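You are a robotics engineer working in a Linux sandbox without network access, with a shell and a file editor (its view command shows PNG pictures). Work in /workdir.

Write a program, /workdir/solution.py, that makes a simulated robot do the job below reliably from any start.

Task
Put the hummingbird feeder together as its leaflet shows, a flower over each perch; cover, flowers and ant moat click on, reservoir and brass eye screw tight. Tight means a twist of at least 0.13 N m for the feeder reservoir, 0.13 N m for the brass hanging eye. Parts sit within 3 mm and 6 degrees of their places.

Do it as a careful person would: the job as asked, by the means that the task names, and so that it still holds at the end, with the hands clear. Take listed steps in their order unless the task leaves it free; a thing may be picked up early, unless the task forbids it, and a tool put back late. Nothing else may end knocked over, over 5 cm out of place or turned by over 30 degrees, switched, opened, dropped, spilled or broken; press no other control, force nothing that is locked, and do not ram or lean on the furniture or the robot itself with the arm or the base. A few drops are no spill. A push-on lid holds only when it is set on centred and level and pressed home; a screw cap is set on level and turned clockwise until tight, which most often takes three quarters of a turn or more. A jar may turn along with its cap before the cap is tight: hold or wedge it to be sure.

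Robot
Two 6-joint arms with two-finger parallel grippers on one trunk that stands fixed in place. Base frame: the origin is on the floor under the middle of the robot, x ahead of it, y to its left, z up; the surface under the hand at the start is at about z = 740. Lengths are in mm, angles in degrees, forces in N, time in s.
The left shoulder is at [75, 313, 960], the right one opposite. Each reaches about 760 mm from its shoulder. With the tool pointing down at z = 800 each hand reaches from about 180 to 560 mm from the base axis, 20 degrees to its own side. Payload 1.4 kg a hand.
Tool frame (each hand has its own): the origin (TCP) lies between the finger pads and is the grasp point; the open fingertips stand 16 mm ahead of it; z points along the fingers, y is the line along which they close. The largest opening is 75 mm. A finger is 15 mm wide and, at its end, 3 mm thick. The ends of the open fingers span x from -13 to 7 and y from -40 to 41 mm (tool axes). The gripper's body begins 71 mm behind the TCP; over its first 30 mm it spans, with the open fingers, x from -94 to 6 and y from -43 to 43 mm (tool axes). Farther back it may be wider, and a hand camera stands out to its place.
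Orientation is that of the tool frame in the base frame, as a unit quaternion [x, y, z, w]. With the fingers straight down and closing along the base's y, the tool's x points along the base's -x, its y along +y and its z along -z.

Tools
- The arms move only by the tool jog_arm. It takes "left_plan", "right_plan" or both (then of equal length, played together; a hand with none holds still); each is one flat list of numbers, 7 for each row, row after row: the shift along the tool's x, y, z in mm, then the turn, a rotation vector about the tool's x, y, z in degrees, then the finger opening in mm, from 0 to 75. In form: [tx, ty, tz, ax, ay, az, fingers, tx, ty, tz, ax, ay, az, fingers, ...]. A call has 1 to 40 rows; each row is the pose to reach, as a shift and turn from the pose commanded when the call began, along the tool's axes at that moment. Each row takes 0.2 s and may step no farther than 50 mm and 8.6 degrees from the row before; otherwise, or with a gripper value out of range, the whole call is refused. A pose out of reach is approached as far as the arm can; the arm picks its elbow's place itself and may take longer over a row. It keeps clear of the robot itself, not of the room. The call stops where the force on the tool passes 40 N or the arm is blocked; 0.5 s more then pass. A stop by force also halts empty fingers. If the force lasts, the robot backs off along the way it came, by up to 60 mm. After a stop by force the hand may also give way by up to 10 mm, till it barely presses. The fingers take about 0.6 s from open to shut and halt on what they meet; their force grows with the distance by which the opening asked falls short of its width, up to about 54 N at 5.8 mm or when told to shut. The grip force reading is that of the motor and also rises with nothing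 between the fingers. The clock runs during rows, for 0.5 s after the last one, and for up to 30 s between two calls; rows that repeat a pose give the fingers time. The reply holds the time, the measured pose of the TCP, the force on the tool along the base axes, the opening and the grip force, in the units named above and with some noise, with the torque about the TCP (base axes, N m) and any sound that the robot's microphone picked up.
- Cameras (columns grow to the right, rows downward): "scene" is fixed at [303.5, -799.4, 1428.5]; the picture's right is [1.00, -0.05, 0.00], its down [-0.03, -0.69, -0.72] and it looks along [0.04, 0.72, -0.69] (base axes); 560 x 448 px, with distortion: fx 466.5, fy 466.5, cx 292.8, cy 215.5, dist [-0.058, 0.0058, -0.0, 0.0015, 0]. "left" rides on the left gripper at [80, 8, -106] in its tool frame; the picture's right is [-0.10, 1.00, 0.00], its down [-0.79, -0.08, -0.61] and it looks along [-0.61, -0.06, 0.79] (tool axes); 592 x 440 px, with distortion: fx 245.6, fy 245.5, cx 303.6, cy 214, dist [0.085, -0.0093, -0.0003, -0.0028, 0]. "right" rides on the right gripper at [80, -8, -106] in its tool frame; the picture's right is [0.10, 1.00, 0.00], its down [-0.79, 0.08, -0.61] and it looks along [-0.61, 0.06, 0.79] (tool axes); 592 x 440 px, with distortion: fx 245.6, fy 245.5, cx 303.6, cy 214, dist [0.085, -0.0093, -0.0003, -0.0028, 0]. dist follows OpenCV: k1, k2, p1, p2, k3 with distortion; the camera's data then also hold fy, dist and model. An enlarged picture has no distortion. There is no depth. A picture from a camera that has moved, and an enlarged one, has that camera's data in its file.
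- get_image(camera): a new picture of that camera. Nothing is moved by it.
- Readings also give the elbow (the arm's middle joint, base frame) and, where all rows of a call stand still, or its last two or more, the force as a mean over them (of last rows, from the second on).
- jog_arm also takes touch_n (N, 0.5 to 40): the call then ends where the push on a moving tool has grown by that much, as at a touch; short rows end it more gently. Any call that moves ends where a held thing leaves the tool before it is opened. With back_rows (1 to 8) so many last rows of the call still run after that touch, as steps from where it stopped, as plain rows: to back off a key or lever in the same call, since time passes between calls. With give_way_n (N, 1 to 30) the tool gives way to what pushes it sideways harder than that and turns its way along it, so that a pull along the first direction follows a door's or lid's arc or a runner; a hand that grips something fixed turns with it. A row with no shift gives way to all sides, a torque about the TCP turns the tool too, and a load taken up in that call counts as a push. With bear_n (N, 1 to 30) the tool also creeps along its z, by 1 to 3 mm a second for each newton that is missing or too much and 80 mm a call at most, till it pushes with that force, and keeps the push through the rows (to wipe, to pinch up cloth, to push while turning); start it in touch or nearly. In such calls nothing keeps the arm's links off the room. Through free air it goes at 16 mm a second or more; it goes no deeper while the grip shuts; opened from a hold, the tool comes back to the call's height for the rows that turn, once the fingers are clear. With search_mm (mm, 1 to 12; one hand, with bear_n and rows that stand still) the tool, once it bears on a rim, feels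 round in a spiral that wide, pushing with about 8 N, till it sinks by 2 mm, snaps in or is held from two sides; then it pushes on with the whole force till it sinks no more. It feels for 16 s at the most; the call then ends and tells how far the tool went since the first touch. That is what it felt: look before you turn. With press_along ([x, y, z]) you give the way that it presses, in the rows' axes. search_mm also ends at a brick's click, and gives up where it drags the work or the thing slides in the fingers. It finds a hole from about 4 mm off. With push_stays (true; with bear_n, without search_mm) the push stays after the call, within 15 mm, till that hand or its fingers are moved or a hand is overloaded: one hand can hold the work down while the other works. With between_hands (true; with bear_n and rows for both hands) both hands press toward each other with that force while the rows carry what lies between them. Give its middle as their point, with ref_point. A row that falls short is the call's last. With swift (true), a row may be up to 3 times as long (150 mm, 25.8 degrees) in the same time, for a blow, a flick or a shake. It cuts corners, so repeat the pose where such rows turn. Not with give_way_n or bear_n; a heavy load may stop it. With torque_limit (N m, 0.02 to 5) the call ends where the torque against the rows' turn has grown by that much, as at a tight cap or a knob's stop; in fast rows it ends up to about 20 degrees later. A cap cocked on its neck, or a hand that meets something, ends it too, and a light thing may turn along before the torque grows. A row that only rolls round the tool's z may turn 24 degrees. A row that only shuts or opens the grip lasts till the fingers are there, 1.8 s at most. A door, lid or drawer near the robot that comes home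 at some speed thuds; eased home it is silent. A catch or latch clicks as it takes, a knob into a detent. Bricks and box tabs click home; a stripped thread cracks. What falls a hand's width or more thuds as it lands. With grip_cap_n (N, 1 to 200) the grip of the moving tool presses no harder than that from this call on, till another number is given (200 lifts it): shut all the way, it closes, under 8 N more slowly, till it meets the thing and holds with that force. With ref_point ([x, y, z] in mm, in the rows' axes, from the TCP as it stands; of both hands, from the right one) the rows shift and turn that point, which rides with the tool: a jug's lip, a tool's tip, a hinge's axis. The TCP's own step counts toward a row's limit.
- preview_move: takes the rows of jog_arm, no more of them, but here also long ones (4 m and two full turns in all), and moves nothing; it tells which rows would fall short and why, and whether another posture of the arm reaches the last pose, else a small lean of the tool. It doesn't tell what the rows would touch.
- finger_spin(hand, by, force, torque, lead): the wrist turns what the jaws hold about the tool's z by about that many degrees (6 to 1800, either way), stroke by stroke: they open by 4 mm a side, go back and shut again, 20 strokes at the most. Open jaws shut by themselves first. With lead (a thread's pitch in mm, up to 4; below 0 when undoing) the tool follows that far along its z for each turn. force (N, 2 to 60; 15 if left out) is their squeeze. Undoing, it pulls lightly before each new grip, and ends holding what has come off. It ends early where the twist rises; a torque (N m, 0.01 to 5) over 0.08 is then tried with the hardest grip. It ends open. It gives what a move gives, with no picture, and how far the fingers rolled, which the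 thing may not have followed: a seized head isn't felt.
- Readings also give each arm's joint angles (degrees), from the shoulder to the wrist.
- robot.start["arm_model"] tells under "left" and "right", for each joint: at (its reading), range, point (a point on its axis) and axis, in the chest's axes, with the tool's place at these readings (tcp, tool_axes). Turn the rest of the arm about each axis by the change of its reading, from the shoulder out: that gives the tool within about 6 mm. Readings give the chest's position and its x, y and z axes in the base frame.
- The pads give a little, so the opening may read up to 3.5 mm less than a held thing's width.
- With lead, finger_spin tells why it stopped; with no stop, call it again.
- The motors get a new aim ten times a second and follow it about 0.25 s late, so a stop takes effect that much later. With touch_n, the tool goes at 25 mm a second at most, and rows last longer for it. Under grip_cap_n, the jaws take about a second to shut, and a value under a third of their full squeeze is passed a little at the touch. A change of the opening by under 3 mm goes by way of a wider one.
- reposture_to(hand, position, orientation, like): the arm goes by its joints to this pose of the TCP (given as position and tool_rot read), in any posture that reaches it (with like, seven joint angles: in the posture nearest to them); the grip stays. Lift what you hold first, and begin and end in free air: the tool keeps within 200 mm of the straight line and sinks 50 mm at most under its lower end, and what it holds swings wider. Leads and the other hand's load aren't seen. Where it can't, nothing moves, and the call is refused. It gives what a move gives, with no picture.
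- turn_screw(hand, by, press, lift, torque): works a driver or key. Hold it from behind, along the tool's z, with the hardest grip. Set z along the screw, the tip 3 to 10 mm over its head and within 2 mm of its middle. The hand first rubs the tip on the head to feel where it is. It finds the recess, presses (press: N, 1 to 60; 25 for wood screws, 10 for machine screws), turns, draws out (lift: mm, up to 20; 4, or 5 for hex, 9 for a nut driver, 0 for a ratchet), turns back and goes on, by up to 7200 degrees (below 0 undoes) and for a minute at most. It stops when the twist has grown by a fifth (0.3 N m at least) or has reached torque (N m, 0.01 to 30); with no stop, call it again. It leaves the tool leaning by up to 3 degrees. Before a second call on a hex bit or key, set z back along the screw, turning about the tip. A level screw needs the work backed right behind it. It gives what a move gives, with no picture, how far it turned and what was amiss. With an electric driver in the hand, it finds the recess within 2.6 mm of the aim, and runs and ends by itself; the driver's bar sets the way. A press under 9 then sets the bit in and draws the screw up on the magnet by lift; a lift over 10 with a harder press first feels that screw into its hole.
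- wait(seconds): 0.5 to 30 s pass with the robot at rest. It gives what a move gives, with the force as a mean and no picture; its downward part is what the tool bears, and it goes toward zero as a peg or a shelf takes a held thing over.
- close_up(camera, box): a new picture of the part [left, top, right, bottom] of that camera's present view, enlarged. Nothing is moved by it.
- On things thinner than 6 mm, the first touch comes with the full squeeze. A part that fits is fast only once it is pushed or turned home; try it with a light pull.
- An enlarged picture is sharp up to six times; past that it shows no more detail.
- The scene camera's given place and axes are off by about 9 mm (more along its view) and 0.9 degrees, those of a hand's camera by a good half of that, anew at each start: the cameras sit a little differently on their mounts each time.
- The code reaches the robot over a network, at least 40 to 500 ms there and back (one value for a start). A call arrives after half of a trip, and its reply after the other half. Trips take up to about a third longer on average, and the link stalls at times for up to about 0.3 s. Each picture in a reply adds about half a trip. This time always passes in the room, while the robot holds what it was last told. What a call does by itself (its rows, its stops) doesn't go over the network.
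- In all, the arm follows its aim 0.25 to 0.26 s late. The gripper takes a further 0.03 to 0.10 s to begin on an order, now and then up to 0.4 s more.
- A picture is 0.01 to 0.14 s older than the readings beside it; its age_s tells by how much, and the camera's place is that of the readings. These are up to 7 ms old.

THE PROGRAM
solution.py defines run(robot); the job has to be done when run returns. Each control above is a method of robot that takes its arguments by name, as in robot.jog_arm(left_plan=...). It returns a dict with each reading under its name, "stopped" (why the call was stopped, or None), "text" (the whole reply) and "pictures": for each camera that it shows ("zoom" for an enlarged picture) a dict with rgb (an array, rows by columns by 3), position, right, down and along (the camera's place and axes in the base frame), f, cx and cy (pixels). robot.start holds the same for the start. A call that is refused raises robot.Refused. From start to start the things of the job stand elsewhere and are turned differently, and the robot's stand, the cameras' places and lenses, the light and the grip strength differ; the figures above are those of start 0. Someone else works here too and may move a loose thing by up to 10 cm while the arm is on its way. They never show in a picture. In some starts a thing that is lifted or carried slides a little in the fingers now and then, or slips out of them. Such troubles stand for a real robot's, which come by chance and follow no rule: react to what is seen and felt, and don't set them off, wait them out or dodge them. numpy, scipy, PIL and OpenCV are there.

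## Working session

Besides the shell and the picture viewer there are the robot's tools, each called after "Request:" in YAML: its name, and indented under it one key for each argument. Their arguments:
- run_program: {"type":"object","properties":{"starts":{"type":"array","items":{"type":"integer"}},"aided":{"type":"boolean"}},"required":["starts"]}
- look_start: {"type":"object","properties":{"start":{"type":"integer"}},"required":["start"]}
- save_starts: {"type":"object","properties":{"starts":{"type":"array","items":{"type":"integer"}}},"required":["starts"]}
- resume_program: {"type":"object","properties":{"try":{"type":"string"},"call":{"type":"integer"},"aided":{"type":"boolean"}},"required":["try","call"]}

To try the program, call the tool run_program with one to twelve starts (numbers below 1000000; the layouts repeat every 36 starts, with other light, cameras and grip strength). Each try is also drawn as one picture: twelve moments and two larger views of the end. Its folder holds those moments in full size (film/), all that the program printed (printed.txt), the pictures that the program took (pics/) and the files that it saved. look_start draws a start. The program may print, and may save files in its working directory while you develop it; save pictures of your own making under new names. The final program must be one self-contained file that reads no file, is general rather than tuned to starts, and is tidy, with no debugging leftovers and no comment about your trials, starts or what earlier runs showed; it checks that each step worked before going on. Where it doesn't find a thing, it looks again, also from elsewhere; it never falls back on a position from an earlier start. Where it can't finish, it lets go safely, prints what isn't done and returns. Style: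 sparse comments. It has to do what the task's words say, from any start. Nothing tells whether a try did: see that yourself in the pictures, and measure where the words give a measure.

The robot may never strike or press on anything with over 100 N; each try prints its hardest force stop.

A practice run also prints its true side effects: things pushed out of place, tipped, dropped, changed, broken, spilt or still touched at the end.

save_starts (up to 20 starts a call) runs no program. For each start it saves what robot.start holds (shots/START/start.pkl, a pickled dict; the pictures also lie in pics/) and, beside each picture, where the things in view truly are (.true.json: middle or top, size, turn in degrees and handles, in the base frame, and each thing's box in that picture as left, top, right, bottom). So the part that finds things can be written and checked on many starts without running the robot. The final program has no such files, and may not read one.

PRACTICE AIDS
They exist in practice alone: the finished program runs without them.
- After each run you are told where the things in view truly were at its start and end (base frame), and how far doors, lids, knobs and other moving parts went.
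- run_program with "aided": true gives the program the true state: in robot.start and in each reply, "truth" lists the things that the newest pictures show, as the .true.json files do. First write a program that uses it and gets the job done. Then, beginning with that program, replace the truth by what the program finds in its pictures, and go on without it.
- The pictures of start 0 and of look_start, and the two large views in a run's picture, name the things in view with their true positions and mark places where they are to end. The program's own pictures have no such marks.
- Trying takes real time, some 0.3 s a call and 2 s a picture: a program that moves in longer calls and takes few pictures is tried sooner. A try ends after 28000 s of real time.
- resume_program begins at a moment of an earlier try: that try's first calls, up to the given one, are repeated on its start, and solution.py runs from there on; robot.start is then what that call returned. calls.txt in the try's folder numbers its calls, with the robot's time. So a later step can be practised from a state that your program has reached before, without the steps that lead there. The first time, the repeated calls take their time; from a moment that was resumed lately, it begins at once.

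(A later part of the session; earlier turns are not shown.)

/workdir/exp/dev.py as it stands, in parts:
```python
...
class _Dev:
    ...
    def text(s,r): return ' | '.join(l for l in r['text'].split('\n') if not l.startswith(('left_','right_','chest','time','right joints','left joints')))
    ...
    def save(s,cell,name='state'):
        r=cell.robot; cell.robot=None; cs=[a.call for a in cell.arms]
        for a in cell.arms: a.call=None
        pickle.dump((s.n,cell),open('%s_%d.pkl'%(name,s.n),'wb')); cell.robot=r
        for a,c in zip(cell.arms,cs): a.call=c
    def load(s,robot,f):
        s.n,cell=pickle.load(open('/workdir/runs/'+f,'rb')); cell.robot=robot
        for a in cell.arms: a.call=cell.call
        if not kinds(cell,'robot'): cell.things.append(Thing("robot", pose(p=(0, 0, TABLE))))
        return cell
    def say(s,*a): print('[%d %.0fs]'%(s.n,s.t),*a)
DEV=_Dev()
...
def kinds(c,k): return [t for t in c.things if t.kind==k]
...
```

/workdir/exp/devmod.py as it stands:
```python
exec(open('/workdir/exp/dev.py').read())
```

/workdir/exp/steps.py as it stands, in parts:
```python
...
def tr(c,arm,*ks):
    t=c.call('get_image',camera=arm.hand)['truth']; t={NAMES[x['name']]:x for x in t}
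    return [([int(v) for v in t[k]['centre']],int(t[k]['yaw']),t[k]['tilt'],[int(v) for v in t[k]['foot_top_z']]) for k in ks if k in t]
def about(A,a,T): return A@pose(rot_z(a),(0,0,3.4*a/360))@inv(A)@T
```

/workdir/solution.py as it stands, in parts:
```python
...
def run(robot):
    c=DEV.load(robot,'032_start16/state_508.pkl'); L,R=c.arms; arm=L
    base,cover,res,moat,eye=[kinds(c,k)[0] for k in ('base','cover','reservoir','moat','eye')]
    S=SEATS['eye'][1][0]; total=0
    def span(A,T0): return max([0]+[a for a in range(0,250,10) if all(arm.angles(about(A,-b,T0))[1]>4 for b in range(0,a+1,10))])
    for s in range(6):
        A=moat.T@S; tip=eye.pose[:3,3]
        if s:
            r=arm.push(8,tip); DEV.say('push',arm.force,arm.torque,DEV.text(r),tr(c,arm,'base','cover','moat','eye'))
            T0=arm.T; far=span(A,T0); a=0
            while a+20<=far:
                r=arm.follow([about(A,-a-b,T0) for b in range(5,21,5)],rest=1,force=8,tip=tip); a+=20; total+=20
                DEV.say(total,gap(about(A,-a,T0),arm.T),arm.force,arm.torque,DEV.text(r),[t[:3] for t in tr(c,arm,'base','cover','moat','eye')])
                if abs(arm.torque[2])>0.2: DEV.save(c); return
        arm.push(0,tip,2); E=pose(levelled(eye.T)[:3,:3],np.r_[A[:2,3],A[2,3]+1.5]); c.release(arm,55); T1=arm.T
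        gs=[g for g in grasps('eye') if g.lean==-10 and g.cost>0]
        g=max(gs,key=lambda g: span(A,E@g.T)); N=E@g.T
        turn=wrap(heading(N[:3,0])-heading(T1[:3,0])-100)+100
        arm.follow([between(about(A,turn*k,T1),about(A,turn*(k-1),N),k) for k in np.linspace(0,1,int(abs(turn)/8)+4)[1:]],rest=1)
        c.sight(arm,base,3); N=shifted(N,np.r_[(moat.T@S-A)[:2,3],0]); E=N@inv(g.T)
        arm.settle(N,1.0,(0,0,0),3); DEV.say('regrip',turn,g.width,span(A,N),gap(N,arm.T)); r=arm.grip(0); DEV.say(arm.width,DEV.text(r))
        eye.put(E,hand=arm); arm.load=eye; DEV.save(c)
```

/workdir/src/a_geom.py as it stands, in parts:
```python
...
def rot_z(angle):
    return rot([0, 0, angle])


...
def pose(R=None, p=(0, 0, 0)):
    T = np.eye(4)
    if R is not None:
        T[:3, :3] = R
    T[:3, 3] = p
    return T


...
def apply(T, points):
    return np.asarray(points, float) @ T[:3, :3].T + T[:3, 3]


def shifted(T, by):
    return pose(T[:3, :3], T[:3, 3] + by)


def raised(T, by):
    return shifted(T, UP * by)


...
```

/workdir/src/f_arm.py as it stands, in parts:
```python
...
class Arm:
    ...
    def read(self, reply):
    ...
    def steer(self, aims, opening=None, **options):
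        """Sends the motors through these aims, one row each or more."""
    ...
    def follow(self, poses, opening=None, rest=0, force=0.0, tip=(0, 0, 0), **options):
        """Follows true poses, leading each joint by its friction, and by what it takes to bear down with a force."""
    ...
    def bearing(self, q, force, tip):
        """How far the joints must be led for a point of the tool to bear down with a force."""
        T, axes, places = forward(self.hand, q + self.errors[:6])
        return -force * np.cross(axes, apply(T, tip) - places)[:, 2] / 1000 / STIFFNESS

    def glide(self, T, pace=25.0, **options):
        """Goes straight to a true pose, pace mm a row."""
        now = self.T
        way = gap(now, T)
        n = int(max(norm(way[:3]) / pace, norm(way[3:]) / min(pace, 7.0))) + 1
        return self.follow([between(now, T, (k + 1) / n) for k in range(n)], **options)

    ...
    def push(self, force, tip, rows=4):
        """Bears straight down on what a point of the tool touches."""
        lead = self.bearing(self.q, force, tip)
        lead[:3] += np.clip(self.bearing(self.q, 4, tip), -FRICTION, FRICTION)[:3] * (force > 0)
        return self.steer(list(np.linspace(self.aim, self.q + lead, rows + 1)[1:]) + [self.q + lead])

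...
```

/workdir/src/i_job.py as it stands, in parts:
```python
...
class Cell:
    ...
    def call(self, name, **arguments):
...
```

Request:
resume_program:
  try: "032_start16"
  call: 508
  aided: true

```text
start 16: the program ran to its end; ended at 710 s after 144 calls; force stops 0; side effects: feeder eye is still touched; picture: runs/033_start16/film.png
truly, at the start (base frame, mm): feeder base middle [362.0, 79.0, 754.0], turned 97.0 degrees; perch middle [529.0, 115.0, 747.0], turned 142.0 degrees; perch middle [247.0, -322.0, 747.0], turned -159.0 degrees; perch middle [560.0, -436.0, 747.0], turned -37.0 degrees; perch middle [344.0, -81.0, 747.0], turned -113.0 degrees; rubber gasket middle [273.0, 432.0, 743.0], turned 176.0 degrees; feeder cover middle [323.0, 260.0, 756.0], turned 79.0 degrees; feeder flower middle [556.0, -189.0, 750.0], turned -103.0 degrees; feeder flower middle [293.0, -41.0, 750.0], turned -83.0 degrees; feeder flower middle [275.0, -141.0, 750.0], turned -54.0 degrees; feeder flower middle [310.0, -425.0, 750.0], turned -51.0 degrees; feeder reservoir middle [488.0, 355.0, 802.0], turned -74.0 degrees; ant moat middle [439.0, 434.0, 761.0], turned 172.0 degrees; brass hanging eye middle [219.0, 141.0, 761.0], turned 171.0 degrees; drying board middle [395.0, -235.0, 749.0], turned -90.0 degrees; bottle stand middle [485.0, 250.0, 748.0], turned -90.0 degrees
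truly, at the end (base frame, mm): feeder base middle [373.0, 71.0, 754.0], turned 82.0 degrees; perch middle [384.0, 155.0, 757.0], turned 82.0 degrees; perch middle [247.0, -322.0, 747.0], turned -159.0 degrees; perch middle [560.0, -436.0, 747.0], turned -37.0 degrees; perch middle [344.0, -81.0, 747.0], turned -113.0 degrees; rubber gasket middle [373.0, 70.0, 778.0], turned 80.0 degrees; feeder cover middle [374.0, 70.0, 778.0], turned -100.0 degrees; feeder flower middle [556.0, -189.0, 750.0], turned -103.0 degrees; feeder flower middle [367.0, 30.0, 775.0], turned 79.0 degrees; feeder flower middle [275.0, -141.0, 750.0], turned -54.0 degrees; feeder flower middle [310.0, -425.0, 750.0], turned -51.0 degrees; feeder reservoir middle [374.0, 70.0, 843.0], turned -61.0 degrees; ant moat middle [374.0, 70.0, 917.0], turned 112.0 degrees; brass hanging eye middle [374.0, 70.0, 952.0], turned 133.0 degrees; bottle stand middle [485.0, 250.0, 748.0], turned -90.0 degrees; drying board middle [395.0, -235.0, 749.0], turned -90.0 degrees
-1.6  2.4  7.9] [-0.05 -0.02  0.07]  [([373, 71, 754], 82, 0), ([373, 71, 777], -100, 0), ([373, 71, 917], 112, 0), ([373, 71, 952], -47, 0)]
[622 678s] fit base score 0.98 shown 0.41 [ 0.55  0.28  0.13 -0.11  0.12  0.01]
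[624 680s] regrip 180.06704618564993 28.3 190 [-0.5  -0.34  1.12  0.17 -0.4  -0.31]
[625 681s] 27.3 
[627 683s] push [ 0.9  0.  11. ] [-0.01  0.02  0.01]  [([373, 71, 754], 82, 0, [740, 768]), ([373, 70, 777], -100, 0, [761, 794]), ([373, 70, 917], 112, 0, [896, 938]), ([373, 70, 952], -47, 0, [931, 973])]
[629 685s] 720 [ 0.05  0.05  0.04 -0.12  0.    0.67] [ 2.5 -1.6  9.6] [0.14 0.02 0.03]  [([372, 71, 754], 82, 0), ([373, 70, 777], -100, 0), ([373, 70, 917], 112, 0), ([373, 70, 952], -67, 0)]
[631 686s] 740 [-0.14  0.18  0.2  -0.13 -0.04  0.68] [ 2.  -1.2 10. ] [0.13 0.1  0.09]  [([372, 71, 754], 82, 0), ([373, 70, 777], -100, 0), ([373, 70, 917], 112, 0), ([373, 70, 952], -87, 0)]
[633 688s] 760 [ 0.03 -0.    0.43 -0.22  0.01  0.62] [ 1.2 -0.5  7.6] [ 0.12 -0.05  0.05]  [([372, 71, 754], 82, 0), ([373, 70, 777], -100, 0), ([373, 70, 917], 112, 0), ([373, 70, 952], -107, 0)]
[635 690s] 780 [-0.22 -0.21  0.28 -0.22  0.12  0.5 ] [-1.8  0.1  9.6] [ 0.09 -0.01  0.06]  [([372, 71, 754], 82, 0), ([373, 70, 777], -100, 0), ([373, 70, 917], 112, 0), ([373, 70, 952], -127, 0)]
[637 691s] 800 [-0.27 -0.32  0.62 -0.15  0.22  0.49] [-2.6  2.1  8.2] [-0.1  -0.1   0.04]  [([373, 71, 754], 82, 0), ([373, 70, 777], -100, 0), ([373, 70, 917], 112, 0), ([373, 70, 952], -147, 0)]
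[639 693s] 820 [ 0.21 -0.32  0.73 -0.27  0.34  0.56] [-3.5  2.   7.5] [-0.05 -0.16  0.09]  [([373, 71, 754], 82, 0), ([373, 70, 777], -100, 0), ([374, 70, 917], 112, 0), ([374, 70, 952], -167, 0)]
[641 695s] 840 [-0.16 -0.56  0.78 -0.3   0.17  0.62] [-2.   1.5  6.8] [-0.03  0.01  0.04]  [([373, 71, 754], 82, 0), ([373, 70, 777], -100, 0), ([373, 70, 917], 112, 0), ([373, 70, 952], 173, 0)]
[643 696s] 860 [ 0.07 -0.69  0.82 -0.07  0.36  0.6 ] [-2.2  2.2  7.4] [-0.14 -0.11  0.01]  [([373, 71, 754], 82, 0), ([373, 70, 777], -100, 0), ([374, 70, 917], 112, 0), ([374, 70, 952], 153, 0)]
[645 698s] 880 [ 0.08 -0.27  0.97 -0.03  0.09  0.31] [-0.2  0.4  5.6] [-0.09  0.03  0.05]  [([373, 71, 754], 82, 0), ([373, 70, 777], -100, 0), ([373, 70, 917], 112, 0), ([373, 70, 951], 133, 0)]
[650 707s] fit base score 0.89 shown 0.39 [-0.14 -0.61 -0.04  0.    0.69 -0.32]
[651 709s] regrip 180.3940658841077 28.3 190 [-0.25  0.43 -0.99  0.24 -0.3   0.32]
[652 710s] 27.3 
[652 710s] cpu 10.091488484
```

```bash
cd /workdir; grep -n -e heard -e regrip -e push runs/033_start16/printed.txt | cut -c1-250; awk '{print $3,$0}' runs/033_start16/printed.txt | grep -E '^[0-9]+0 ' | sed -E 's/^([0-9]+) .*\] (\[[^]]*\]) +(heard[^[]*)?\[\(\[[^)]*\), \(\[[^)]*\), \(\[[^)]*\), /\1 \2 \3 /' | cut -c1-90 | paste - - | head -30
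```

```text
2:[516 563s] regrip 179.83078296151945 28.3 160 [ 0.8  -0.42 -1.64  0.4   0.96 -0.04]
4:[519 566s] push [-0.1  2.   9.2] [-0.27 -0.22  0.  ] heard: pop [([373, 71, 754], 83, 0, [740, 768]), ([372, 71, 778], -99, 0, [761, 794]), ([373, 70, 917], 113, 0, [896, 938]), ([373, 70, 954], -68, 0, [933, 975])]
14:[541 590s] regrip 180.26231459231542 28.3 190 [-0.37  0.53 -0.52  0.89 -0.64 -0.03]
16:[544 594s] push [ 1.  -2.3  9.9] [0.26 0.18 0.01]  [([372, 71, 754], 83, 0, [740, 768]), ([372, 71, 778], -100, 0, [761, 794]), ([372, 71, 917], 112, 0, [896, 938]), ([372, 71, 953], 132, 0, [933, 974])]
27:[569 621s] regrip 180.03699659991167 28.3 190 [-0.23 -0.54 -1.1   0.23 -0.17 -0.17]
29:[572 624s] push [-0.5  1.5  9.4] [-0.16 -0.15 -0.01]  [([372, 71, 754], 83, 0, [740, 768]), ([372, 70, 777], -100, 0, [761, 794]), ([372, 70, 917], 112, 0, [896, 938]), ([373, 70, 953], -48, 0, [932, 974])]
40:[596 650s] regrip 180.34493508828598 28.3 190 [-0.04 -0.17 -1.23  0.4  -0.1   0.02]
42:[599 653s] push [-0.1  0.1  9.7] [0.01 0.   0.01]  [([372, 71, 754], 82, 0, [740, 768]), ([373, 71, 777], -100, 0, [761, 794]), ([373, 71, 917], 112, 0, [896, 938]), ([373, 71, 952], 132, 0, [932, 973])]
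53:[624 680s] regrip 180.06704618564993 28.3 190 [-0.5  -0.34  1.12  0.17 -0.4  -0.31]
55:[627 683s] push [ 0.9  0.  11. ] [-0.01  0.02  0.01]  [([373, 71, 754], 82, 0, [740, 768]), ([373, 70, 777], -100, 0, [761, 794]), ([373, 70, 917], 112, 0, [896, 938]), ([373, 70, 952], -47, 0, [931, 973])]
66:[651 709s] regrip 180.3940658841077 28.3 190 [-0.25  0.43 -0.99  0.24 -0.3   0.32]
20 [-0.1  -0.12  0.04]  ([373, 71, 954], -88, 0)]	40 [-0.04 -0.04  0.1 ]  ([373, 71, 954], -108, 0)]
60 [-0.09  0.19  0.08]  ([372, 71, 954], -128, 0)]	80 [-0.11  0.12  0.05]  ([372, 71, 954], -148, 0)]
100 [-0.13  0.14  0.03]  ([372, 71, 954], -168, 0)]	120 [0.08 0.31 0.05]  ([372, 71, 954], 172, 0)]
140 [0.   0.13 0.05]  ([372, 71, 954], 152, 0)]	160 [0.01 0.17 0.06]  ([372, 70, 953], 132, 0)]
180 [ 0.19 -0.06  0.05]  ([372, 71, 953], 112, 0)]	200 [ 0.13 -0.04  0.08]  ([372, 71, 953], 92, 0)]
220 [ 0.17 -0.01  0.04]  ([372, 71, 953], 72, 0)]	240 [ 0.05 -0.07  0.06]  ([372, 71, 953], 52, 0)]
260 [-0.11 -0.12  0.1 ]  ([372, 71, 953], 32, 0)]	280 [-0.05 -0.16  0.05]  ([372, 71, 953], 12, 0)]
300 [-0.09 -0.3   0.03]  ([373, 71, 953], -8, 0)]	320 [-0.04 -0.09  0.08]  ([372, 71, 953], -28, 0)]
340 [-0.16 -0.05  0.06]  ([372, 70, 953], -48, 0)]	360 [ 0.06 -0.02  0.  ]  ([372, 70, 953], -67, 0)]
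380 [-0.02 -0.12  0.04]  ([373, 70, 953], -88, 0)]	400 [-0.04  0.    0.03]  ([372, 70, 953], -108, 0)]
420 [0.01 0.04 0.06]  ([372, 70, 953], -128, 0)]	440 [-0.06  0.    0.08]  ([372, 70, 953], -148, 0)]
460 [-0.01  0.03  0.01]  ([372, 71, 953], -168, 0)]	480 [0.06 0.11 0.04]  ([372, 71, 953], 172, 0)]
500 [-0.09 -0.08  0.02]  ([373, 70, 953], 152, 0)]	520 [-0.07  0.02  0.07]  ([372, 70, 952], 133, 0)]
540 [ 0.18 -0.02  0.04]  ([373, 71, 952], 113, 0)]	560 [ 0.09 -0.08  0.04]  ([373, 71, 952], 93, 0)]
580 [0.03 0.04 0.06]  ([373, 71, 952], 73, 0)]	600 [ 0.03 -0.05  0.07]  ([373, 71, 952], 53, 0)]
620 [-0.08 -0.07  0.06]  ([373, 71, 952], 33, 0)]	640 [-0.02 -0.03  0.05]  ([373, 71, 952], 13, 0)]
660 [-0.08 -0.16  0.06]  ([373, 71, 952], -7, 0)]	680 [-0.09 -0.07  0.05]  ([373, 71, 952], -27, 0)]
700 [-0.05 -0.02  0.07]  ([373, 71, 952], -47, 0)]	720 [0.14 0.02 0.03]  ([373, 70, 952], -67, 0)]
740 [0.13 0.1  0.09]  ([373, 70, 952], -87, 0)]	760 [ 0.12 -0.05  0.05]  ([373, 70, 952], -107, 0)]
780 [ 0.09 -0.01  0.06]  ([373, 70, 952], -127, 0)]	800 [-0.1  -0.1   0.04]  ([373, 70, 952], -147, 0)]
820 [-0.05 -0.16  0.09]  ([374, 70, 952], -167, 0)]	840 [-0.03  0.01  0.04]  ([373, 70, 952], 173, 0)]
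860 [-0.14 -0.11  0.01]  ([374, 70, 952], 153, 0)]	880 [-0.09  0.03  0.05]  ([373, 70, 951], 133, 0)]
```

```bash
cd /workdir; python3 - <<'E'
s=open('solution.py').read()
s=s.replace('032_start16/state_508','033_start16/state_652').replace('total=0','total=880').replace('range(6)','range(1,5)')
s=s.replace("DEV.say(total,gap(about(A,-a,T0),arm.T),arm.force,arm.torque,DEV.text(r),[t[:3] for t in tr(c,arm,'base','cover','moat','eye')])","DEV.say(total,gap(about(A,-a,T0),arm.T)[5].round(1),arm.force,arm.torque,DEV.text(r),[(t[0][2],t[1]) for t in tr(c,arm,'base','cover','reservoir','moat','eye')])")
open('solution.py','w').write(s)
E
```

```text
(no output)
```

Request:
resume_program:
  try: "033_start16"
  call: 652
  aided: true

```text
start 16: the program ran to its end; ended at 813 s after 97 calls; force stops 0; side effects: feeder eye is still touched; picture: runs/034_start16/film.png
truly, at the start (base frame, mm): feeder base middle [362.0, 79.0, 754.0], turned 97.0 degrees; perch middle [529.0, 115.0, 747.0], turned 142.0 degrees; perch middle [247.0, -322.0, 747.0], turned -159.0 degrees; perch middle [560.0, -436.0, 747.0], turned -37.0 degrees; perch middle [344.0, -81.0, 747.0], turned -113.0 degrees; rubber gasket middle [273.0, 432.0, 743.0], turned 176.0 degrees; feeder cover middle [323.0, 260.0, 756.0], turned 79.0 degrees; feeder flower middle [556.0, -189.0, 750.0], turned -103.0 degrees; feeder flower middle [293.0, -41.0, 750.0], turned -83.0 degrees; feeder flower middle [275.0, -141.0, 750.0], turned -54.0 degrees; feeder flower middle [310.0, -425.0, 750.0], turned -51.0 degrees; feeder reservoir middle [488.0, 355.0, 802.0], turned -74.0 degrees; ant moat middle [439.0, 434.0, 761.0], turned 172.0 degrees; brass hanging eye middle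 [219.0, 141.0, 761.0], turned 171.0 degrees; drying board middle [395.0, -235.0, 749.0], turned -90.0 degrees; bottle stand middle [485.0, 250.0, 748.0], turned -90.0 degrees
truly, at the end (base frame, mm): feeder base middle [373.0, 70.0, 754.0], turned 46.0 degrees; perch middle [432.0, 131.0, 757.0], turned 46.0 degrees; perch middle [247.0, -322.0, 747.0], turned -159.0 degrees; perch middle [560.0, -436.0, 747.0], turned -37.0 degrees; perch middle [344.0, -81.0, 747.0], turned -113.0 degrees; rubber gasket middle [372.0, 70.0, 778.0], turned 102.0 degrees; feeder cover middle [372.0, 70.0, 777.0], turned -77.0 degrees; feeder flower middle [556.0, -189.0, 750.0], turned -103.0 degrees; feeder flower middle [382.0, 30.0, 775.0], turned 102.0 degrees; feeder flower middle [275.0, -141.0, 750.0], turned -54.0 degrees; feeder flower middle [310.0, -425.0, 750.0], turned -51.0 degrees; feeder reservoir middle [372.0, 70.0, 843.0], turned -41.0 degrees; ant moat middle [372.0, 70.0, 917.0], turned -1.0 degrees; brass hanging eye middle [372.0, 70.0, 951.0], turned 178.0 degrees; bottle stand middle [485.0, 250.0, 748.0], turned -90.0 degrees; drying board middle [395.0, -235.0, 749.0], turned -90.0 degrees
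.43]
[706 770s] 27.7 
[708 771s] push [ 0.9 -0.1 10.8] [-0.23 -0.23  0.02]  [([374, 70, 754], 66, 0, [740, 768]), ([374, 70, 778], 150, 0, [761, 794]), ([375, 70, 917], -44, 0, [896, 938]), ([375, 70, 951], 135, 0, [930, 972])]
[710 773s] 1260 1.2 [ 0.1 -0.7 11.1] [ 0.08 -0.03  0.18]  [(754, 64), (777, 137), (843, 174), (917, -63), (951, 116)]
[712 775s] 1280 1.5 [ 2.  -1.2  9.2] [0.05 0.01 0.16]  [(754, 61), (777, 123), (843, 160), (917, -82), (951, 96)]
[714 776s] 1300 1.5 [ 1.8 -0.7  9.9] [ 0.07 -0.02  0.16]  [(754, 61), (777, 108), (843, 145), (917, -102), (951, 77)]
[716 778s] 1320 1.4 [-1.4  0.4  7.6] [0.03 0.   0.11]  [(754, 61), (777, 92), (843, 129), (917, -122), (951, 57)]
[718 780s] 1340 1.7 [-0.7  1.3 10.3] [-0.03  0.03  0.18]  [(754, 61), (777, 78), (843, 115), (917, -142), (951, 37)]
[720 781s] 1360 1.7 [-1.1 -0.2 13.8] [-0.05  0.02  0.2 ]  [(754, 59), (777, 65), (843, 102), (917, -162), (951, 17)]
[722 783s] 1380 1.8 [-0.9  0.8 11.1] [-0.05  0.    0.17]  [(754, 57), (777, 53), (843, 89), (917, 178), (951, -3)]
[724 785s] 1400 1.6 [-2.  -0.8 12. ] [-0.05  0.03  0.19]  [(754, 52), (777, 39), (843, 76), (917, 158), (951, -23)]
[726 786s] 1420 1.5 [-0.5  0.9 10.6] [-0.04  0.03  0.15]  [(754, 50), (777, 27), (843, 63), (917, 138), (951, -43)]
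[731 796s] fit base score 0.59 shown 0.39 [-1.79  0.21 -0.34  0.03 -0.09  0.15]
[732 797s] regrip 179.43921389025547 28.3 190 [-0.31  0.19 -0.54  0.59  0.54  0.31]
[733 799s] 27.7 
[735 800s] push [ 0.1 -0.4 10.6] [ 0.   -0.01 -0.02]  [([373, 69, 754], 50, 0, [740, 768]), ([372, 70, 777], 27, 0, [761, 794]), ([372, 70, 917], 137, 0, [896, 938]), ([372, 70, 951], -44, 0, [930, 972])]
[737 802s] 1440 1.3 [ 1.5 -1.6 11.4] [ 0.09 -0.08  0.17]  [(754, 50), (777, 13), (843, 49), (917, 119), (951, -62)]
[739 804s] 1460 1.3 [ 2.6 -2.3  9.3] [0.05 0.   0.11]  [(754, 50), (777, -2), (843, 34), (917, 99), (951, -82)]
[741 806s] 1480 1.4 [ 1.7 -0.9  8.7] [-0.03  0.03  0.16]  [(754, 47), (777, -18), (843, 19), (917, 79), (951, -102)]
[743 807s] 1500 1.3 [ 1.3 -2.   8.6] [ 0.02 -0.02  0.16]  [(754, 47), (777, -34), (843, 2), (917, 59), (951, -122)]
[745 809s] 1520 1.5 [ 1.2 -1.2  8.4] [ 0.02 -0.04  0.17]  [(754, 46), (777, -48), (843, -12), (917, 39), (951, -142)]
[747 811s] 1540 1.4 [ 1.7 -1.3  9.3] [-0.06 -0.04  0.2 ]  [(754, 46), (777, -62), (843, -26), (917, 19), (951, -162)]
[749 812s] 1560 1.5 [ 2.9 -2.8  9.5] [-0.03  0.09  0.22]  [(754, 46), (777, -77), (843, -41), (917, -1), (951, 178)]
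[749 812s] cpu 7.703909511
```

```bash
cd /workdir; head -27 runs/034_start16/printed.txt | cut -c1-200
```

```text
[654 711s] push [-2.7  1.3  8.7] [-0.21 -0.32 -0.01]  [([373, 71, 754], 82, 0, [740, 768]), ([373, 70, 778], -101, 1, [761, 795]), ([374, 70, 918], 111, 1, [896, 939]), ([375, 70, 952], 133, 1, [931, 
[656 713s] 900 0.4 [0.6 0.3 8.6] [-0.19 -0.16  0.08]  [(754, 82), (778, -101), (843, -62), (918, 111), (952, 114)]
[658 715s] 920 0.6 [ 1.7 -0.1 10.5] [-0.28 -0.15  0.07]  [(754, 82), (778, -101), (843, -63), (917, 111), (952, 94)]
[660 717s] 940 0.6 [ 1.5  0.2 10.6] [-0.11 -0.01  0.08]  [(754, 82), (777, -101), (843, -63), (917, 111), (951, 74)]
[662 718s] 960 0.9 [-1.9  2.2  7.5] [-0.07  0.14  0.05]  [(754, 82), (777, -101), (843, -63), (917, 111), (951, 54)]
[664 720s] 980 0.8 [-1.3  2.2  9.3] [-0.07  0.1   0.04]  [(754, 82), (777, -101), (843, -63), (917, 111), (951, 34)]
[666 722s] 1000 0.8 [-1.9  1.4  9.4] [0.02 0.09 0.07]  [(754, 82), (777, -101), (843, -63), (917, 111), (951, 14)]
[668 723s] 1020 0.7 [-0.6  1.8 10. ] [0.06 0.3  0.06]  [(754, 82), (777, -101), (843, -63), (917, 111), (951, -6)]
[670 725s] 1040 0.9 [-1.7  1.1  8.8] [0.05 0.16 0.04]  [(754, 82), (777, -101), (843, -63), (917, 111), (951, -26)]
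[672 727s] 1060 0.7 [-0.7  2.   8.8] [0.14 0.21 0.1 ]  [(754, 82), (777, -101), (843, -63), (917, 111), (951, -46)]
[677 736s] fit base score 0.87 shown 0.41 [-0.04 -0.06  0.15  0.02  0.26 -0.03]
[678 738s] regrip 179.58794513108887 28.3 190 [ 0.43  0.02 -1.42  0.53 -0.37  0.45]
[679 739s] 27.5 
[681 741s] push [-0.2  0.8  8.9] [-0.23 -0.24  0.04]  [([373, 71, 754], 82, 0, [740, 768]), ([374, 70, 778], -101, 0, [761, 794]), ([374, 70, 917], 111, 0, [896, 938]), ([374, 70, 951], -46, 0, [930, 
[683 743s] 1080 1.4 [ 1.8 -0.7  8. ] [ 0.   -0.04  0.17]  [(754, 79), (777, -105), (843, -67), (917, 104), (951, -65)]
[685 744s] 1100 1.3 [ 1.3 -1.2  7. ] [-0.02 -0.04  0.13]  [(754, 79), (777, -120), (843, -81), (917, 86), (951, -85)]
[687 746s] 1120 1.6 [ 3.7 -0.9  9.5] [0.01 0.05 0.17]  [(754, 70), (777, -132), (843, -93), (917, 69), (951, -104)]
[689 748s] 1140 1.3 [ 2.6 -1.1  8.3] [0.01 0.01 0.18]  [(754, 70), (777, -144), (843, -105), (917, 52), (951, -125)]
[691 750s] 1160 1.4 [ 1.3 -0.3 11. ] [-0.01 -0.03  0.15]  [(754, 70), (777, -151), (843, -113), (917, 37), (951, -145)]
[693 752s] 1180 1.7 [-1.4  2.   9.7] [-0.12  0.06  0.15]  [(754, 70), (777, -165), (843, -127), (917, 17), (951, -164)]
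[695 753s] 1200 1.2 [-1.7  1.3  5.3] [-0.02 -0.01  0.12]  [(754, 66), (777, 180), (843, -143), (917, -4), (951, 175)]
[697 755s] 1220 1.5 [-1.   1.   7.8] [0.06 0.05 0.2 ]  [(754, 66), (777, 165), (843, -157), (917, -23), (951, 156)]
[699 756s] 1240 1.3 [-2.5  0.5  8.5] [-0.11  0.04  0.18]  [(754, 66), (777, 149), (843, -173), (917, -43), (951, 135)]
[704 766s] fit base score 0.65 shown 0.40 [ 0.83 -0.45 -0.33  0.13  0.   -0.9 ]
[705 768s] regrip 179.45373930563494 28.3 190 [ 0.29  0.14 -1.86  0.07 -0.24  0.43]
[706 770s] 27.7 
[708 771s] push [ 0.9 -0.1 10.8] [-0.23 -0.23  0.02]  [([374, 70, 754], 66, 0, [740, 768]), ([374, 70, 778], 150, 0, [761, 794]), ([375, 70, 917], -44, 0, [896, 938]), ([375, 70, 951], 135, 0, [930, 9
```

```bash
cd /workdir
cat > solution.py <<'E'
import sys; sys.path.insert(0,'/workdir/exp')
from devmod import *
exec(open('/workdir/exp/steps.py').read())
@guarded
def run(robot):
    c=DEV.load(robot,'034_start16/state_679.pkl'); L,R=c.arms; arm=L
    base,cover,res,moat,eye=[kinds(c,k)[0] for k in ('base','cover','reservoir','moat','eye')]
    A=moat.T@SEATS['eye'][1][0]; tip=eye.pose[:3,3]
    def rep(tag,r): DEV.say(tag,arm.T[:3,3].round(1),'lag %.2f'%(arm.aim-arm.q)[5],arm.force,arm.torque,DEV.text(r),[(t[0][2],t[1],t[2]) for t in tr(c,arm,'base','cover','reservoir','moat','eye')])
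    rep('push',arm.push(22,tip)); T0=arm.T
    for a in range(0,60,6):
        rep(a+6,arm.follow([about(A,-a-b,T0) for b in (3,6)],rest=2,force=22,tip=tip))
        if arm.torque[2]>0.3: break
    rep('unload',arm.push(0,tip,3)); DEV.save(c)
    for k in range(3): rep('lift',arm.glide(raised(arm.T,3),2,rest=2))
    for k in range(3): rep('down',arm.dip(2.5,apply(arm.T,tip)))
    for F in (2,4,6,0): rep(F,arm.push(F,tip))
    for k in range(3): rep('lift',arm.glide(raised(arm.T,5),2,rest=2))
    DEV.save(c)
E
```

```text
(no output)
```

Request:
resume_program:
  try: "034_start16"
  call: 679
  aided: true

```text
start 16: the program ran to its end; ended at 778 s after 50 calls; force stops 0; side effects: feeder eye is still touched; picture: runs/035_start16/film.png
truly, at the start (base frame, mm): feeder base middle [362.0, 79.0, 754.0], turned 97.0 degrees; perch middle [529.0, 115.0, 747.0], turned 142.0 degrees; perch middle [247.0, -322.0, 747.0], turned -159.0 degrees; perch middle [560.0, -436.0, 747.0], turned -37.0 degrees; perch middle [344.0, -81.0, 747.0], turned -113.0 degrees; rubber gasket middle [273.0, 432.0, 743.0], turned 176.0 degrees; feeder cover middle [323.0, 260.0, 756.0], turned 79.0 degrees; feeder flower middle [556.0, -189.0, 750.0], turned -103.0 degrees; feeder flower middle [293.0, -41.0, 750.0], turned -83.0 degrees; feeder flower middle [275.0, -141.0, 750.0], turned -54.0 degrees; feeder flower middle [310.0, -425.0, 750.0], turned -51.0 degrees; feeder reservoir middle [488.0, 355.0, 802.0], turned -74.0 degrees; ant moat middle [439.0, 434.0, 761.0], turned 172.0 degrees; brass hanging eye middle [219.0, 141.0, 761.0], turned 171.0 degrees; drying board middle [395.0, -235.0, 749.0], turned -90.0 degrees; bottle stand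 middle [485.0, 250.0, 748.0], turned -90.0 degrees
truly, at the end (base frame, mm): feeder base middle [372.0, 71.0, 754.0], turned 82.0 degrees; perch middle [384.0, 155.0, 757.0], turned 82.0 degrees; perch middle [247.0, -322.0, 747.0], turned -159.0 degrees; perch middle [560.0, -436.0, 747.0], turned -37.0 degrees; perch middle [344.0, -81.0, 747.0], turned -113.0 degrees; rubber gasket middle [372.0, 72.0, 780.0], turned 78.0 degrees; feeder cover middle [372.0, 72.0, 779.0], turned -102.0 degrees; feeder flower middle [556.0, -189.0, 750.0], turned -103.0 degrees; feeder flower middle [364.0, 32.0, 776.0], turned 77.0 degrees; feeder flower middle [275.0, -141.0, 750.0], turned -54.0 degrees; feeder flower middle [310.0, -425.0, 750.0], turned -51.0 degrees; feeder reservoir middle [373.0, 71.0, 845.0], turned -64.0 degrees; ant moat middle [373.0, 71.0, 919.0], turned 76.0 degrees; brass hanging eye middle [373.0, 71.0, 953.0], turned -105.0 degrees; bottle stand middle [485.0, 250.0, 748.0], turned -90.0 degrees; drying board middle [395.0, -235.0, 749.0], turned -90.0 degrees
] [ 0.07 -0.1   0.1 ]  [(754, 82, 0), (777, -101, 0), (843, -64, 0), (917, 81, 0), (951, -99, 0)]
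[701 756s] 60 [375.5  73.7 959.9] lag -1.52 [-0.5  0.1 25. ] [ 0.04 -0.01  0.13]  [(754, 82, 0), (777, -101, 0), (843, -64, 0), (917, 76, 0), (951, -105, 0)]
[703 757s] unload [377.   72.4 963.9] lag 0.07 [0.5 0.3 4.3] [-0.02 -0.04  0.09]  [(754, 82, 0), (777, -101, 0), (843, -64, 0), (917, 76, 0), (951, -105, 0)]
[705 759s] lift [376.6  72.6 964.4] lag 0.12 [-2.1  2.3 -2. ] [-0.04 -0.09 -0.01]  [(754, 82, 0), (778, -102, 0), (843, -64, 0), (917, 76, 0), (951, -105, 0)]
[707 760s] lift [376.5  72.7 964.8] lag 0.18 [-1.8  1.6 -2.8] [-0.01 -0.05  0.  ]  [(754, 82, 0), (778, -102, 0), (843, -64, 0), (917, 76, 0), (951, -105, 0)]
[709 762s] lift [377.   72.3 965.2] lag 0.20 [-1.4  1.8 -0.7] [-0.04 -0.05  0.03]  [(754, 82, 0), (778, -102, 0), (843, -64, 0), (917, 76, 0), (951, -105, 0)]
[711 763s] down [377.   72.3 964.3] lag 0.06 [-3.1  1.8  1.6] [-0.06 -0.08  0.02]  [(754, 82, 0), (778, -102, 0), (843, -64, 0), (917, 76, 0), (951, -105, 0)]
[713 765s] down [377.   72.4 964.1] lag 0.05 [-2.6  1.8  3.2] [-0.06 -0.07 -0.01]  [(754, 82, 0), (778, -102, 0), (843, -64, 0), (917, 76, 0), (951, -105, 0)]
[715 766s] down [376.8  72.5 963.9] lag 0.03 [-3.4  1.7  3.8] [-0.1  -0.05 -0.04]  [(754, 82, 0), (778, -102, 0), (843, -64, 0), (917, 76, 0), (951, -105, 0)]
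[717 768s] 2 [376.7  72.6 963.8] lag -0.02 [-0.5  0.3  6.2] [-0.09 -0.03 -0.04]  [(754, 82, 0), (778, -102, 0), (843, -64, 0), (917, 76, 0), (951, -105, 0)]
[719 770s] 4 [376.5  72.7 963.6] lag 0.00 [-1.3  0.   7.3] [-0.12 -0.02  0.02]  [(754, 82, 0), (777, -102, 0), (843, -64, 0), (917, 76, 0), (951, -105, 0)]
[721 771s] 6 [376.6  73.  963.5] lag -0.02 [ 0.3 -0.6  9. ] [-0.08  0.   -0.02]  [(754, 82, 0), (777, -102, 0), (843, -64, 0), (917, 76, 0), (951, -105, 0)]
[723 773s] 0 [376.7  72.9 964. ] lag 0.00 [-0.9  0.   2.5] [-0.04  0.01  0.02]  [(754, 82, 0), (777, -102, 0), (843, -64, 0), (917, 76, 0), (951, -105, 0)]
[725 775s] lift [376.2  73.2 966.9] lag 0.00 [-3.2  1.4 -3.1] [-0.1  -0.06  0.03]  [(754, 82, 0), (780, -102, 0), (845, -64, 0), (920, 76, 0), (953, -105, 0)]
[727 776s] lift [376.2  73.3 967. ] lag -0.01 [-2.6  1.6 -3.2] [-0.08 -0.05  0.  ]  [(754, 82, 0), (780, -102, 0), (845, -64, 0), (919, 76, 0), (953, -105, 0)]
[729 778s] lift [376.5  73.  966.6] lag -0.00 [-1.7  1.1 -3.8] [-0.04 -0.03  0.02]  [(754, 82, 0), (779, -102, 0), (845, -64, 0), (919, 76, 0), (953, -105, 0)]
[729 778s] cpu 1.246478481
```

```bash
cd /workdir; head -11 runs/035_start16/printed.txt | cut -c1-200
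```

```text
[681 741s] push [376.7  72.4 960.8] lag 0.15 [-2.2  2.  23.3] [-0.24 -0.3   0.01]  [(754, 82, 0), (777, -101, 0), (843, -63, 0), (917, 111, 0), (951, -46, 0)]
[683 742s] 6 [376.5  72.8 960. ] lag -1.46 [ 0.7 -0.2 23.8] [ 0.06 -0.01  0.09]  [(754, 82, 0), (777, -101, 0), (843, -63, 0), (917, 110, 0), (951, -51, 0)]
[685 744s] 12 [377.2  72.4 961.2] lag -1.42 [ 0.4  0.1 21.6] [ 0.04 -0.07  0.09]  [(754, 82, 0), (777, -101, 0), (843, -63, 0), (917, 108, 0), (951, -57, 0)]
[687 745s] 18 [376.3  73.2 960.3] lag -1.39 [ 2.1 -0.9 22.2] [0.13 0.01 0.13]  [(754, 82, 0), (777, -101, 0), (843, -63, 0), (917, 105, 0), (951, -63, 0)]
[689 747s] 24 [376.6  72.9 961.4] lag -1.32 [-1.3  0.3 22. ] [ 0.06 -0.07  0.13]  [(754, 82, 0), (777, -101, 0), (843, -63, 0), (917, 101, 0), (951, -69, 0)]
[691 748s] 30 [375.9  73.5 960.6] lag -1.47 [ 0.6 -0.3 23.9] [ 0.07 -0.04  0.13]  [(754, 82, 0), (777, -101, 0), (843, -63, 0), (917, 97, 0), (951, -75, 0)]
[693 750s] 36 [376.2  73.2 960.6] lag -1.52 [ 0.9  0.  22.1] [ 0.09 -0.01  0.16]  [(754, 82, 0), (777, -101, 0), (843, -63, 0), (917, 94, 0), (951, -81, 0)]
[695 751s] 42 [376.9  72.7 961.7] lag -1.43 [-0.4  0.9 22.8] [-0.02 -0.08  0.11]  [(754, 82, 0), (777, -101, 0), (843, -63, 0), (917, 90, 0), (951, -87, 0)]
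[697 753s] 48 [376.5  72.9 961.7] lag -1.83 [ 1.3 -0.7 20.9] [0.08 0.05 0.18]  [(754, 82, 0), (777, -101, 0), (843, -64, 0), (917, 86, 0), (951, -92, 0)]
[699 754s] 54 [375.9  73.5 960.4] lag -1.57 [-2.4  0.7 24.3] [ 0.07 -0.1   0.1 ]  [(754, 82, 0), (777, -101, 0), (843, -64, 0), (917, 81, 0), (951, -99, 0)]
[701 756s] 60 [375.5  73.7 959.9] lag -1.52 [-0.5  0.1 25. ] [ 0.04 -0.01  0.13]  [(754, 82, 0), (777, -101, 0), (843, -64, 0), (917, 76, 0), (951, -105, 0)]
```

```bash
cd /workdir; cat > solution.py <<'E'
import sys; sys.path.insert(0,'/workdir/exp')
from devmod import *
exec(open('/workdir/exp/steps.py').read())
@guarded
def run(robot):
    c=DEV.load(robot,'035_start16/state_729.pkl'); L,R=c.arms; arm=L
    base,cover,res,moat,eye=[kinds(c,k)[0] for k in ('base','cover','reservoir','moat','eye')]
    A=moat.T@SEATS['eye'][1][0]; tip=eye.pose[:3,3]
    def rep(tag,r): DEV.say(tag,arm.T[:3,3].round(1),'lag %.2f'%(arm.aim-arm.q)[5],arm.force,arm.torque[2],DEV.text(r),[(t[0][2],t[1],t[2]) for t in tr(c,arm,'base','cover','reservoir','moat','eye')])
    for F in (0,2,4,6,0): rep(F,arm.push(F,tip))
    DEV.save(c)
    for F in (-2,-4,-6): rep(F,arm.steer([arm.q+arm.bearing(arm.q,F,tip)-np.r_[0,1.3,0,0,0,0]]*3))
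    for F in (0,2,4,10,22): rep(F,arm.push(F,tip))
    T0=arm.T
    rep('turn',arm.follow([about(A,-a,T0) for a in range(5,41,5)],rest=0,force=22,tip=tip,torque_limit=0.25))
    rep('after',arm.steer([arm.aim]) if not arm.lost else c.call('wait',seconds=0.5))
    DEV.save(c)
E
```

```text
(no output)
```

Request:
resume_program:
  try: "035_start16"
  call: 729
  aided: true

```text
start 16: the program ran to its end; ended at 801 s after 30 calls; force stops 0; side effects: feeder eye is still touched; picture: runs/036_start16/film.png
truly, at the start (base frame, mm): feeder base middle [362.0, 79.0, 754.0], turned 97.0 degrees; perch middle [529.0, 115.0, 747.0], turned 142.0 degrees; perch middle [247.0, -322.0, 747.0], turned -159.0 degrees; perch middle [560.0, -436.0, 747.0], turned -37.0 degrees; perch middle [344.0, -81.0, 747.0], turned -113.0 degrees; rubber gasket middle [273.0, 432.0, 743.0], turned 176.0 degrees; feeder cover middle [323.0, 260.0, 756.0], turned 79.0 degrees; feeder flower middle [556.0, -189.0, 750.0], turned -103.0 degrees; feeder flower middle [293.0, -41.0, 750.0], turned -83.0 degrees; feeder flower middle [275.0, -141.0, 750.0], turned -54.0 degrees; feeder flower middle [310.0, -425.0, 750.0], turned -51.0 degrees; feeder reservoir middle [488.0, 355.0, 802.0], turned -74.0 degrees; ant moat middle [439.0, 434.0, 761.0], turned 172.0 degrees; brass hanging eye middle [219.0, 141.0, 761.0], turned 171.0 degrees; drying board middle [395.0, -235.0, 749.0], turned -90.0 degrees; bottle stand middle [485.0, 250.0, 748.0], turned -90.0 degrees
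truly, at the end (base frame, mm): feeder base middle [372.0, 72.0, 754.0], turned 82.0 degrees; perch middle [384.0, 156.0, 757.0], turned 82.0 degrees; perch middle [247.0, -322.0, 747.0], turned -159.0 degrees; perch middle [560.0, -436.0, 747.0], turned -37.0 degrees; perch middle [344.0, -81.0, 747.0], turned -113.0 degrees; rubber gasket middle [371.0, 72.0, 778.0], turned 78.0 degrees; feeder cover middle [371.0, 72.0, 777.0], turned -101.0 degrees; feeder flower middle [556.0, -189.0, 750.0], turned -103.0 degrees; feeder flower middle [363.0, 32.0, 775.0], turned 78.0 degrees; feeder flower middle [275.0, -141.0, 750.0], turned -54.0 degrees; feeder flower middle [310.0, -425.0, 750.0], turned -51.0 degrees; feeder reservoir middle [371.0, 72.0, 843.0], turned -65.0 degrees; ant moat middle [371.0, 72.0, 917.0], turned 73.0 degrees; brass hanging eye middle [371.0, 72.0, 951.0], turned -108.0 degrees; bottle stand middle [485.0, 250.0, 748.0], turned -90.0 degrees; drying board middle [395.0, -235.0, 749.0], turned -90.0 degrees
[731 780s] 0 [376.   73.4 966.8] lag -0.13 [ 0.5  0.1 -0.4] -0.01  [(754, 82, 0), (780, -102, 0), (846, -64, 0), (920, 76, 0), (954, -105, 0)]
[733 782s] 2 [375.6  73.7 965.4] lag 0.01 [ 0.5 -0.5  1.4] 0.0  [(754, 82, 0), (779, -102, 0), (844, -64, 0), (918, 76, 0), (952, -105, 0)]
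[735 783s] 4 [375.1  74.  964.2] lag 0.03 [-1.4  1.3  5.4] 0.03  [(754, 82, 0), (778, -102, 0), (843, -64, 0), (917, 76, 0), (951, -105, 0)]
[737 785s] 6 [375.1  74.  963.9] lag -0.02 [0.4 2.2 9. ] -0.04  [(754, 82, 0), (778, -102, 0), (843, -64, 0), (917, 76, 0), (951, -105, 0)]
[739 786s] 0 [375.2  73.9 964.1] lag 0.02 [ 0.5 -0.2  1.6] -0.03  [(754, 82, 0), (778, -102, 0), (843, -64, 0), (917, 76, 0), (951, -105, 0)]
[741 788s] -2 [375.3  73.9 964.7] lag -0.03 [-0.2  0.1 -2.2] -0.02  [(754, 82, 0), (778, -102, 0), (843, -64, 0), (917, 76, 0), (951, -105, 0)]
[743 789s] -4 [375.4  73.8 965.1] lag -0.01 [ 0.6 -1.2 -2.6] 0.0  [(754, 82, 0), (778, -102, 0), (843, -64, 0), (917, 76, 0), (951, -105, 0)]
[745 790s] -6 [375.7  73.6 968.2] lag 0.02 [ 0.4 -0.2 -2.7] -0.01  [(754, 82, 0), (781, -102, 0), (846, -64, 0), (920, 76, 0), (954, -105, 0)]
[747 792s] 0 [375.5  73.8 967.9] lag 0.00 [-1.   0.7 -1.1] -0.02  [(754, 82, 0), (781, -102, 0), (846, -64, 0), (920, 76, 0), (954, -105, 0)]
[749 794s] 2 [375.2  74.  965.4] lag 0.02 [ 0.4 -1.4  1.8] -0.01  [(754, 82, 0), (779, -102, 0), (844, -64, 0), (918, 76, 0), (952, -105, 0)]
[751 795s] 4 [374.9  74.2 964. ] lag -0.02 [-1.6  1.8  5.9] 0.02  [(754, 82, 0), (778, -102, 0), (843, -64, 0), (917, 76, 0), (951, -105, 0)]
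[753 797s] 10 [374.6  74.5 963.3] lag 0.04 [ 0.5  2.2 11.9] -0.02  [(754, 82, 0), (777, -102, 0), (843, -64, 0), (917, 76, 0), (951, -105, 0)]
[755 799s] 22 [373.5  75.3 960.4] lag 0.02 [ 1.1  0.4 23.6] 0.03  [(754, 82, 0), (777, -102, 0), (843, -64, 0), (917, 76, 0), (951, -105, 0)]
[757 800s] turn [375.   74.8 963.4] lag 0.00 [ 1.  -0.1  6.8] -0.19 stopped in row 3 (left hand): the torque grew by the amount asked; the commanded pose is now the measured one [(754, 82, 0), (777, -101, 0), (843, -65, 0), (917, 73, 0), (951, -108, 0)]
[759 801s] after [374.8  74.1 963.8] lag -1.06 [-0.3  0.5  2.9] -0.14  [(754, 82, 0), (777, -101, 0), (843, -65, 0), (917, 73, 0), (951, -108, 0)]
[759 801s] cpu 0.96449696
```

```bash
cd /workdir; cat > solution.py <<'E'
import sys; sys.path.insert(0,'/workdir/exp')
from devmod import *
exec(open('/workdir/exp/steps.py').read())
@guarded
def run(robot):
    c=DEV.load(robot,'036_start16/state_739.pkl'); L,R=c.arms; arm=L
    base,cover,res,moat,eye=[kinds(c,k)[0] for k in ('base','cover','reservoir','moat','eye')]
    tip=eye.pose[:3,3]
    def rep(tag,r):
        DEV.say(tag,arm.force,DEV.text(r),[(*t[0],t[1],t[2]) for t in tr(c,arm,'base','cover')])
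        return 'snap' in r['text']
    T0=arm.T
    for a in range(0,360,60):
        if rep(a,arm.follow([shifted(T0,rot_z(a+b)@(2.5,0,0)) for b in (0,20,40)],rest=1,force=4,tip=tip)): return
    for h in (5,8,14):
        rep('up',arm.follow([raised(T0,h*k) for k in (0.3,0.6,1)],rest=2,force=-2.5,tip=tip))
        if rep('down',arm.follow([raised(T0,h*k) for k in (0.8,0.6,0.4,0.2,0)],rest=1,force=-1,tip=tip)): return
        for F in (3,8):
            if rep(F,arm.push(F,tip)): DEV.save(c); return
E
```

```text
(no output)
```

Request:
resume_program:
  try: "036_start16"
  call: 739
  aided: true

```text
start 16: the program ran to its end; ended at 817 s after 36 calls; force stops 0; side effects: feeder eye is still touched; picture: runs/037_start16/film.png
truly, at the start (base frame, mm): feeder base middle [362.0, 79.0, 754.0], turned 97.0 degrees; perch middle [529.0, 115.0, 747.0], turned 142.0 degrees; perch middle [247.0, -322.0, 747.0], turned -159.0 degrees; perch middle [560.0, -436.0, 747.0], turned -37.0 degrees; perch middle [344.0, -81.0, 747.0], turned -113.0 degrees; rubber gasket middle [273.0, 432.0, 743.0], turned 176.0 degrees; feeder cover middle [323.0, 260.0, 756.0], turned 79.0 degrees; feeder flower middle [556.0, -189.0, 750.0], turned -103.0 degrees; feeder flower middle [293.0, -41.0, 750.0], turned -83.0 degrees; feeder flower middle [275.0, -141.0, 750.0], turned -54.0 degrees; feeder flower middle [310.0, -425.0, 750.0], turned -51.0 degrees; feeder reservoir middle [488.0, 355.0, 802.0], turned -74.0 degrees; ant moat middle [439.0, 434.0, 761.0], turned 172.0 degrees; brass hanging eye middle [219.0, 141.0, 761.0], turned 171.0 degrees; drying board middle [395.0, -235.0, 749.0], turned -90.0 degrees; bottle stand middle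 [485.0, 250.0, 748.0], turned -90.0 degrees
truly, at the end (base frame, mm): feeder base middle [372.0, 72.0, 754.0], turned 82.0 degrees; perch middle [384.0, 156.0, 757.0], turned 82.0 degrees; perch middle [247.0, -322.0, 747.0], turned -159.0 degrees; perch middle [560.0, -436.0, 747.0], turned -37.0 degrees; perch middle [344.0, -81.0, 747.0], turned -113.0 degrees; rubber gasket middle [367.0, 76.0, 784.0], turned 77.0 degrees; feeder cover middle [367.0, 76.0, 784.0], turned -102.0 degrees; feeder flower middle [556.0, -189.0, 750.0], turned -103.0 degrees; feeder flower middle [358.0, 36.0, 780.0], turned 77.0 degrees; feeder flower middle [275.0, -141.0, 750.0], turned -54.0 degrees; feeder flower middle [310.0, -425.0, 750.0], turned -51.0 degrees; feeder reservoir middle [368.0, 74.0, 849.0], turned -64.0 degrees; ant moat middle [370.0, 73.0, 923.0], turned 76.0 degrees; brass hanging eye middle [371.0, 73.0, 957.0], turned -105.0 degrees; bottle stand middle [485.0, 250.0, 748.0], turned -90.0 degrees; drying board middle [395.0, -235.0, 749.0], turned -90.0 degrees
[741 788s] 0 [ 0.6 -1.4  4.3]  [(372, 72, 754, 82, 0), (372, 72, 777, -102, 0)]
[743 790s] 60 [ 2.7 -1.9  6.3]  [(372, 72, 754, 82, 0), (372, 72, 777, -102, 0)]
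[745 791s] 120 [ 2.4 -1.4  2.3]  [(372, 72, 754, 82, 0), (372, 73, 778, -102, 0)]
[747 792s] 180 [-1.8  1.6  3.4]  [(372, 72, 754, 82, 0), (372, 73, 778, -101, 0)]
[749 794s] 240 [-2.6  1.8  2.3]  [(372, 72, 754, 82, 0), (372, 73, 778, -101, 0)]
[751 796s] 300 [-2.2  1.5  2.5]  [(372, 72, 754, 82, 0), (372, 73, 778, -102, 0)]
[753 797s] up [-0.7 -0.5 -2.8]  [(372, 72, 754, 82, 0), (372, 72, 779, -102, 0)]
[755 799s] down [ 3.5 -1.7  2.4]  [(372, 72, 754, 82, 0), (372, 72, 779, -102, 0)]
[757 801s] 3 [0.5 0.2 2.9]  [(372, 72, 754, 82, 0), (372, 72, 778, -102, 0)]
[759 802s] 8 [ 1.9  1.2 10.6]  [(372, 72, 754, 82, 0), (371, 72, 778, -102, 0)]
[761 804s] up [-2.2  2.1 -4.5]  [(372, 72, 754, 82, 0), (371, 74, 786, -102, 0)]
[763 806s] down [ 3.8 -2.3  6.9]  [(372, 72, 754, 82, 0), (371, 74, 784, -102, 1)]
[765 808s] 3 [ 0.8 -1.3  6.8]  [(372, 72, 754, 82, 0), (371, 74, 784, -102, 1)]
[767 810s] 8 [ 0.4 -0.7 10. ]  [(372, 72, 754, 82, 0), (371, 74, 784, -102, 1)]
[769 811s] up [-3.5  1.9 -3.7]  [(372, 72, 754, 82, 0), (366, 74, 791, -102, 2)]
[771 813s] down [ 2.7 -1.6  5. ]  [(372, 72, 754, 82, 0), (367, 76, 784, -102, 2)]
[773 815s] 3 [0.5 0.2 5.5]  [(372, 72, 754, 82, 0), (367, 76, 784, -102, 2)]
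[775 816s] 8 [ 0.6 -0.7 10.2]  [(372, 72, 754, 82, 0), (367, 76, 784, -102, 2)]
[775 816s] cpu 1.245310734
```

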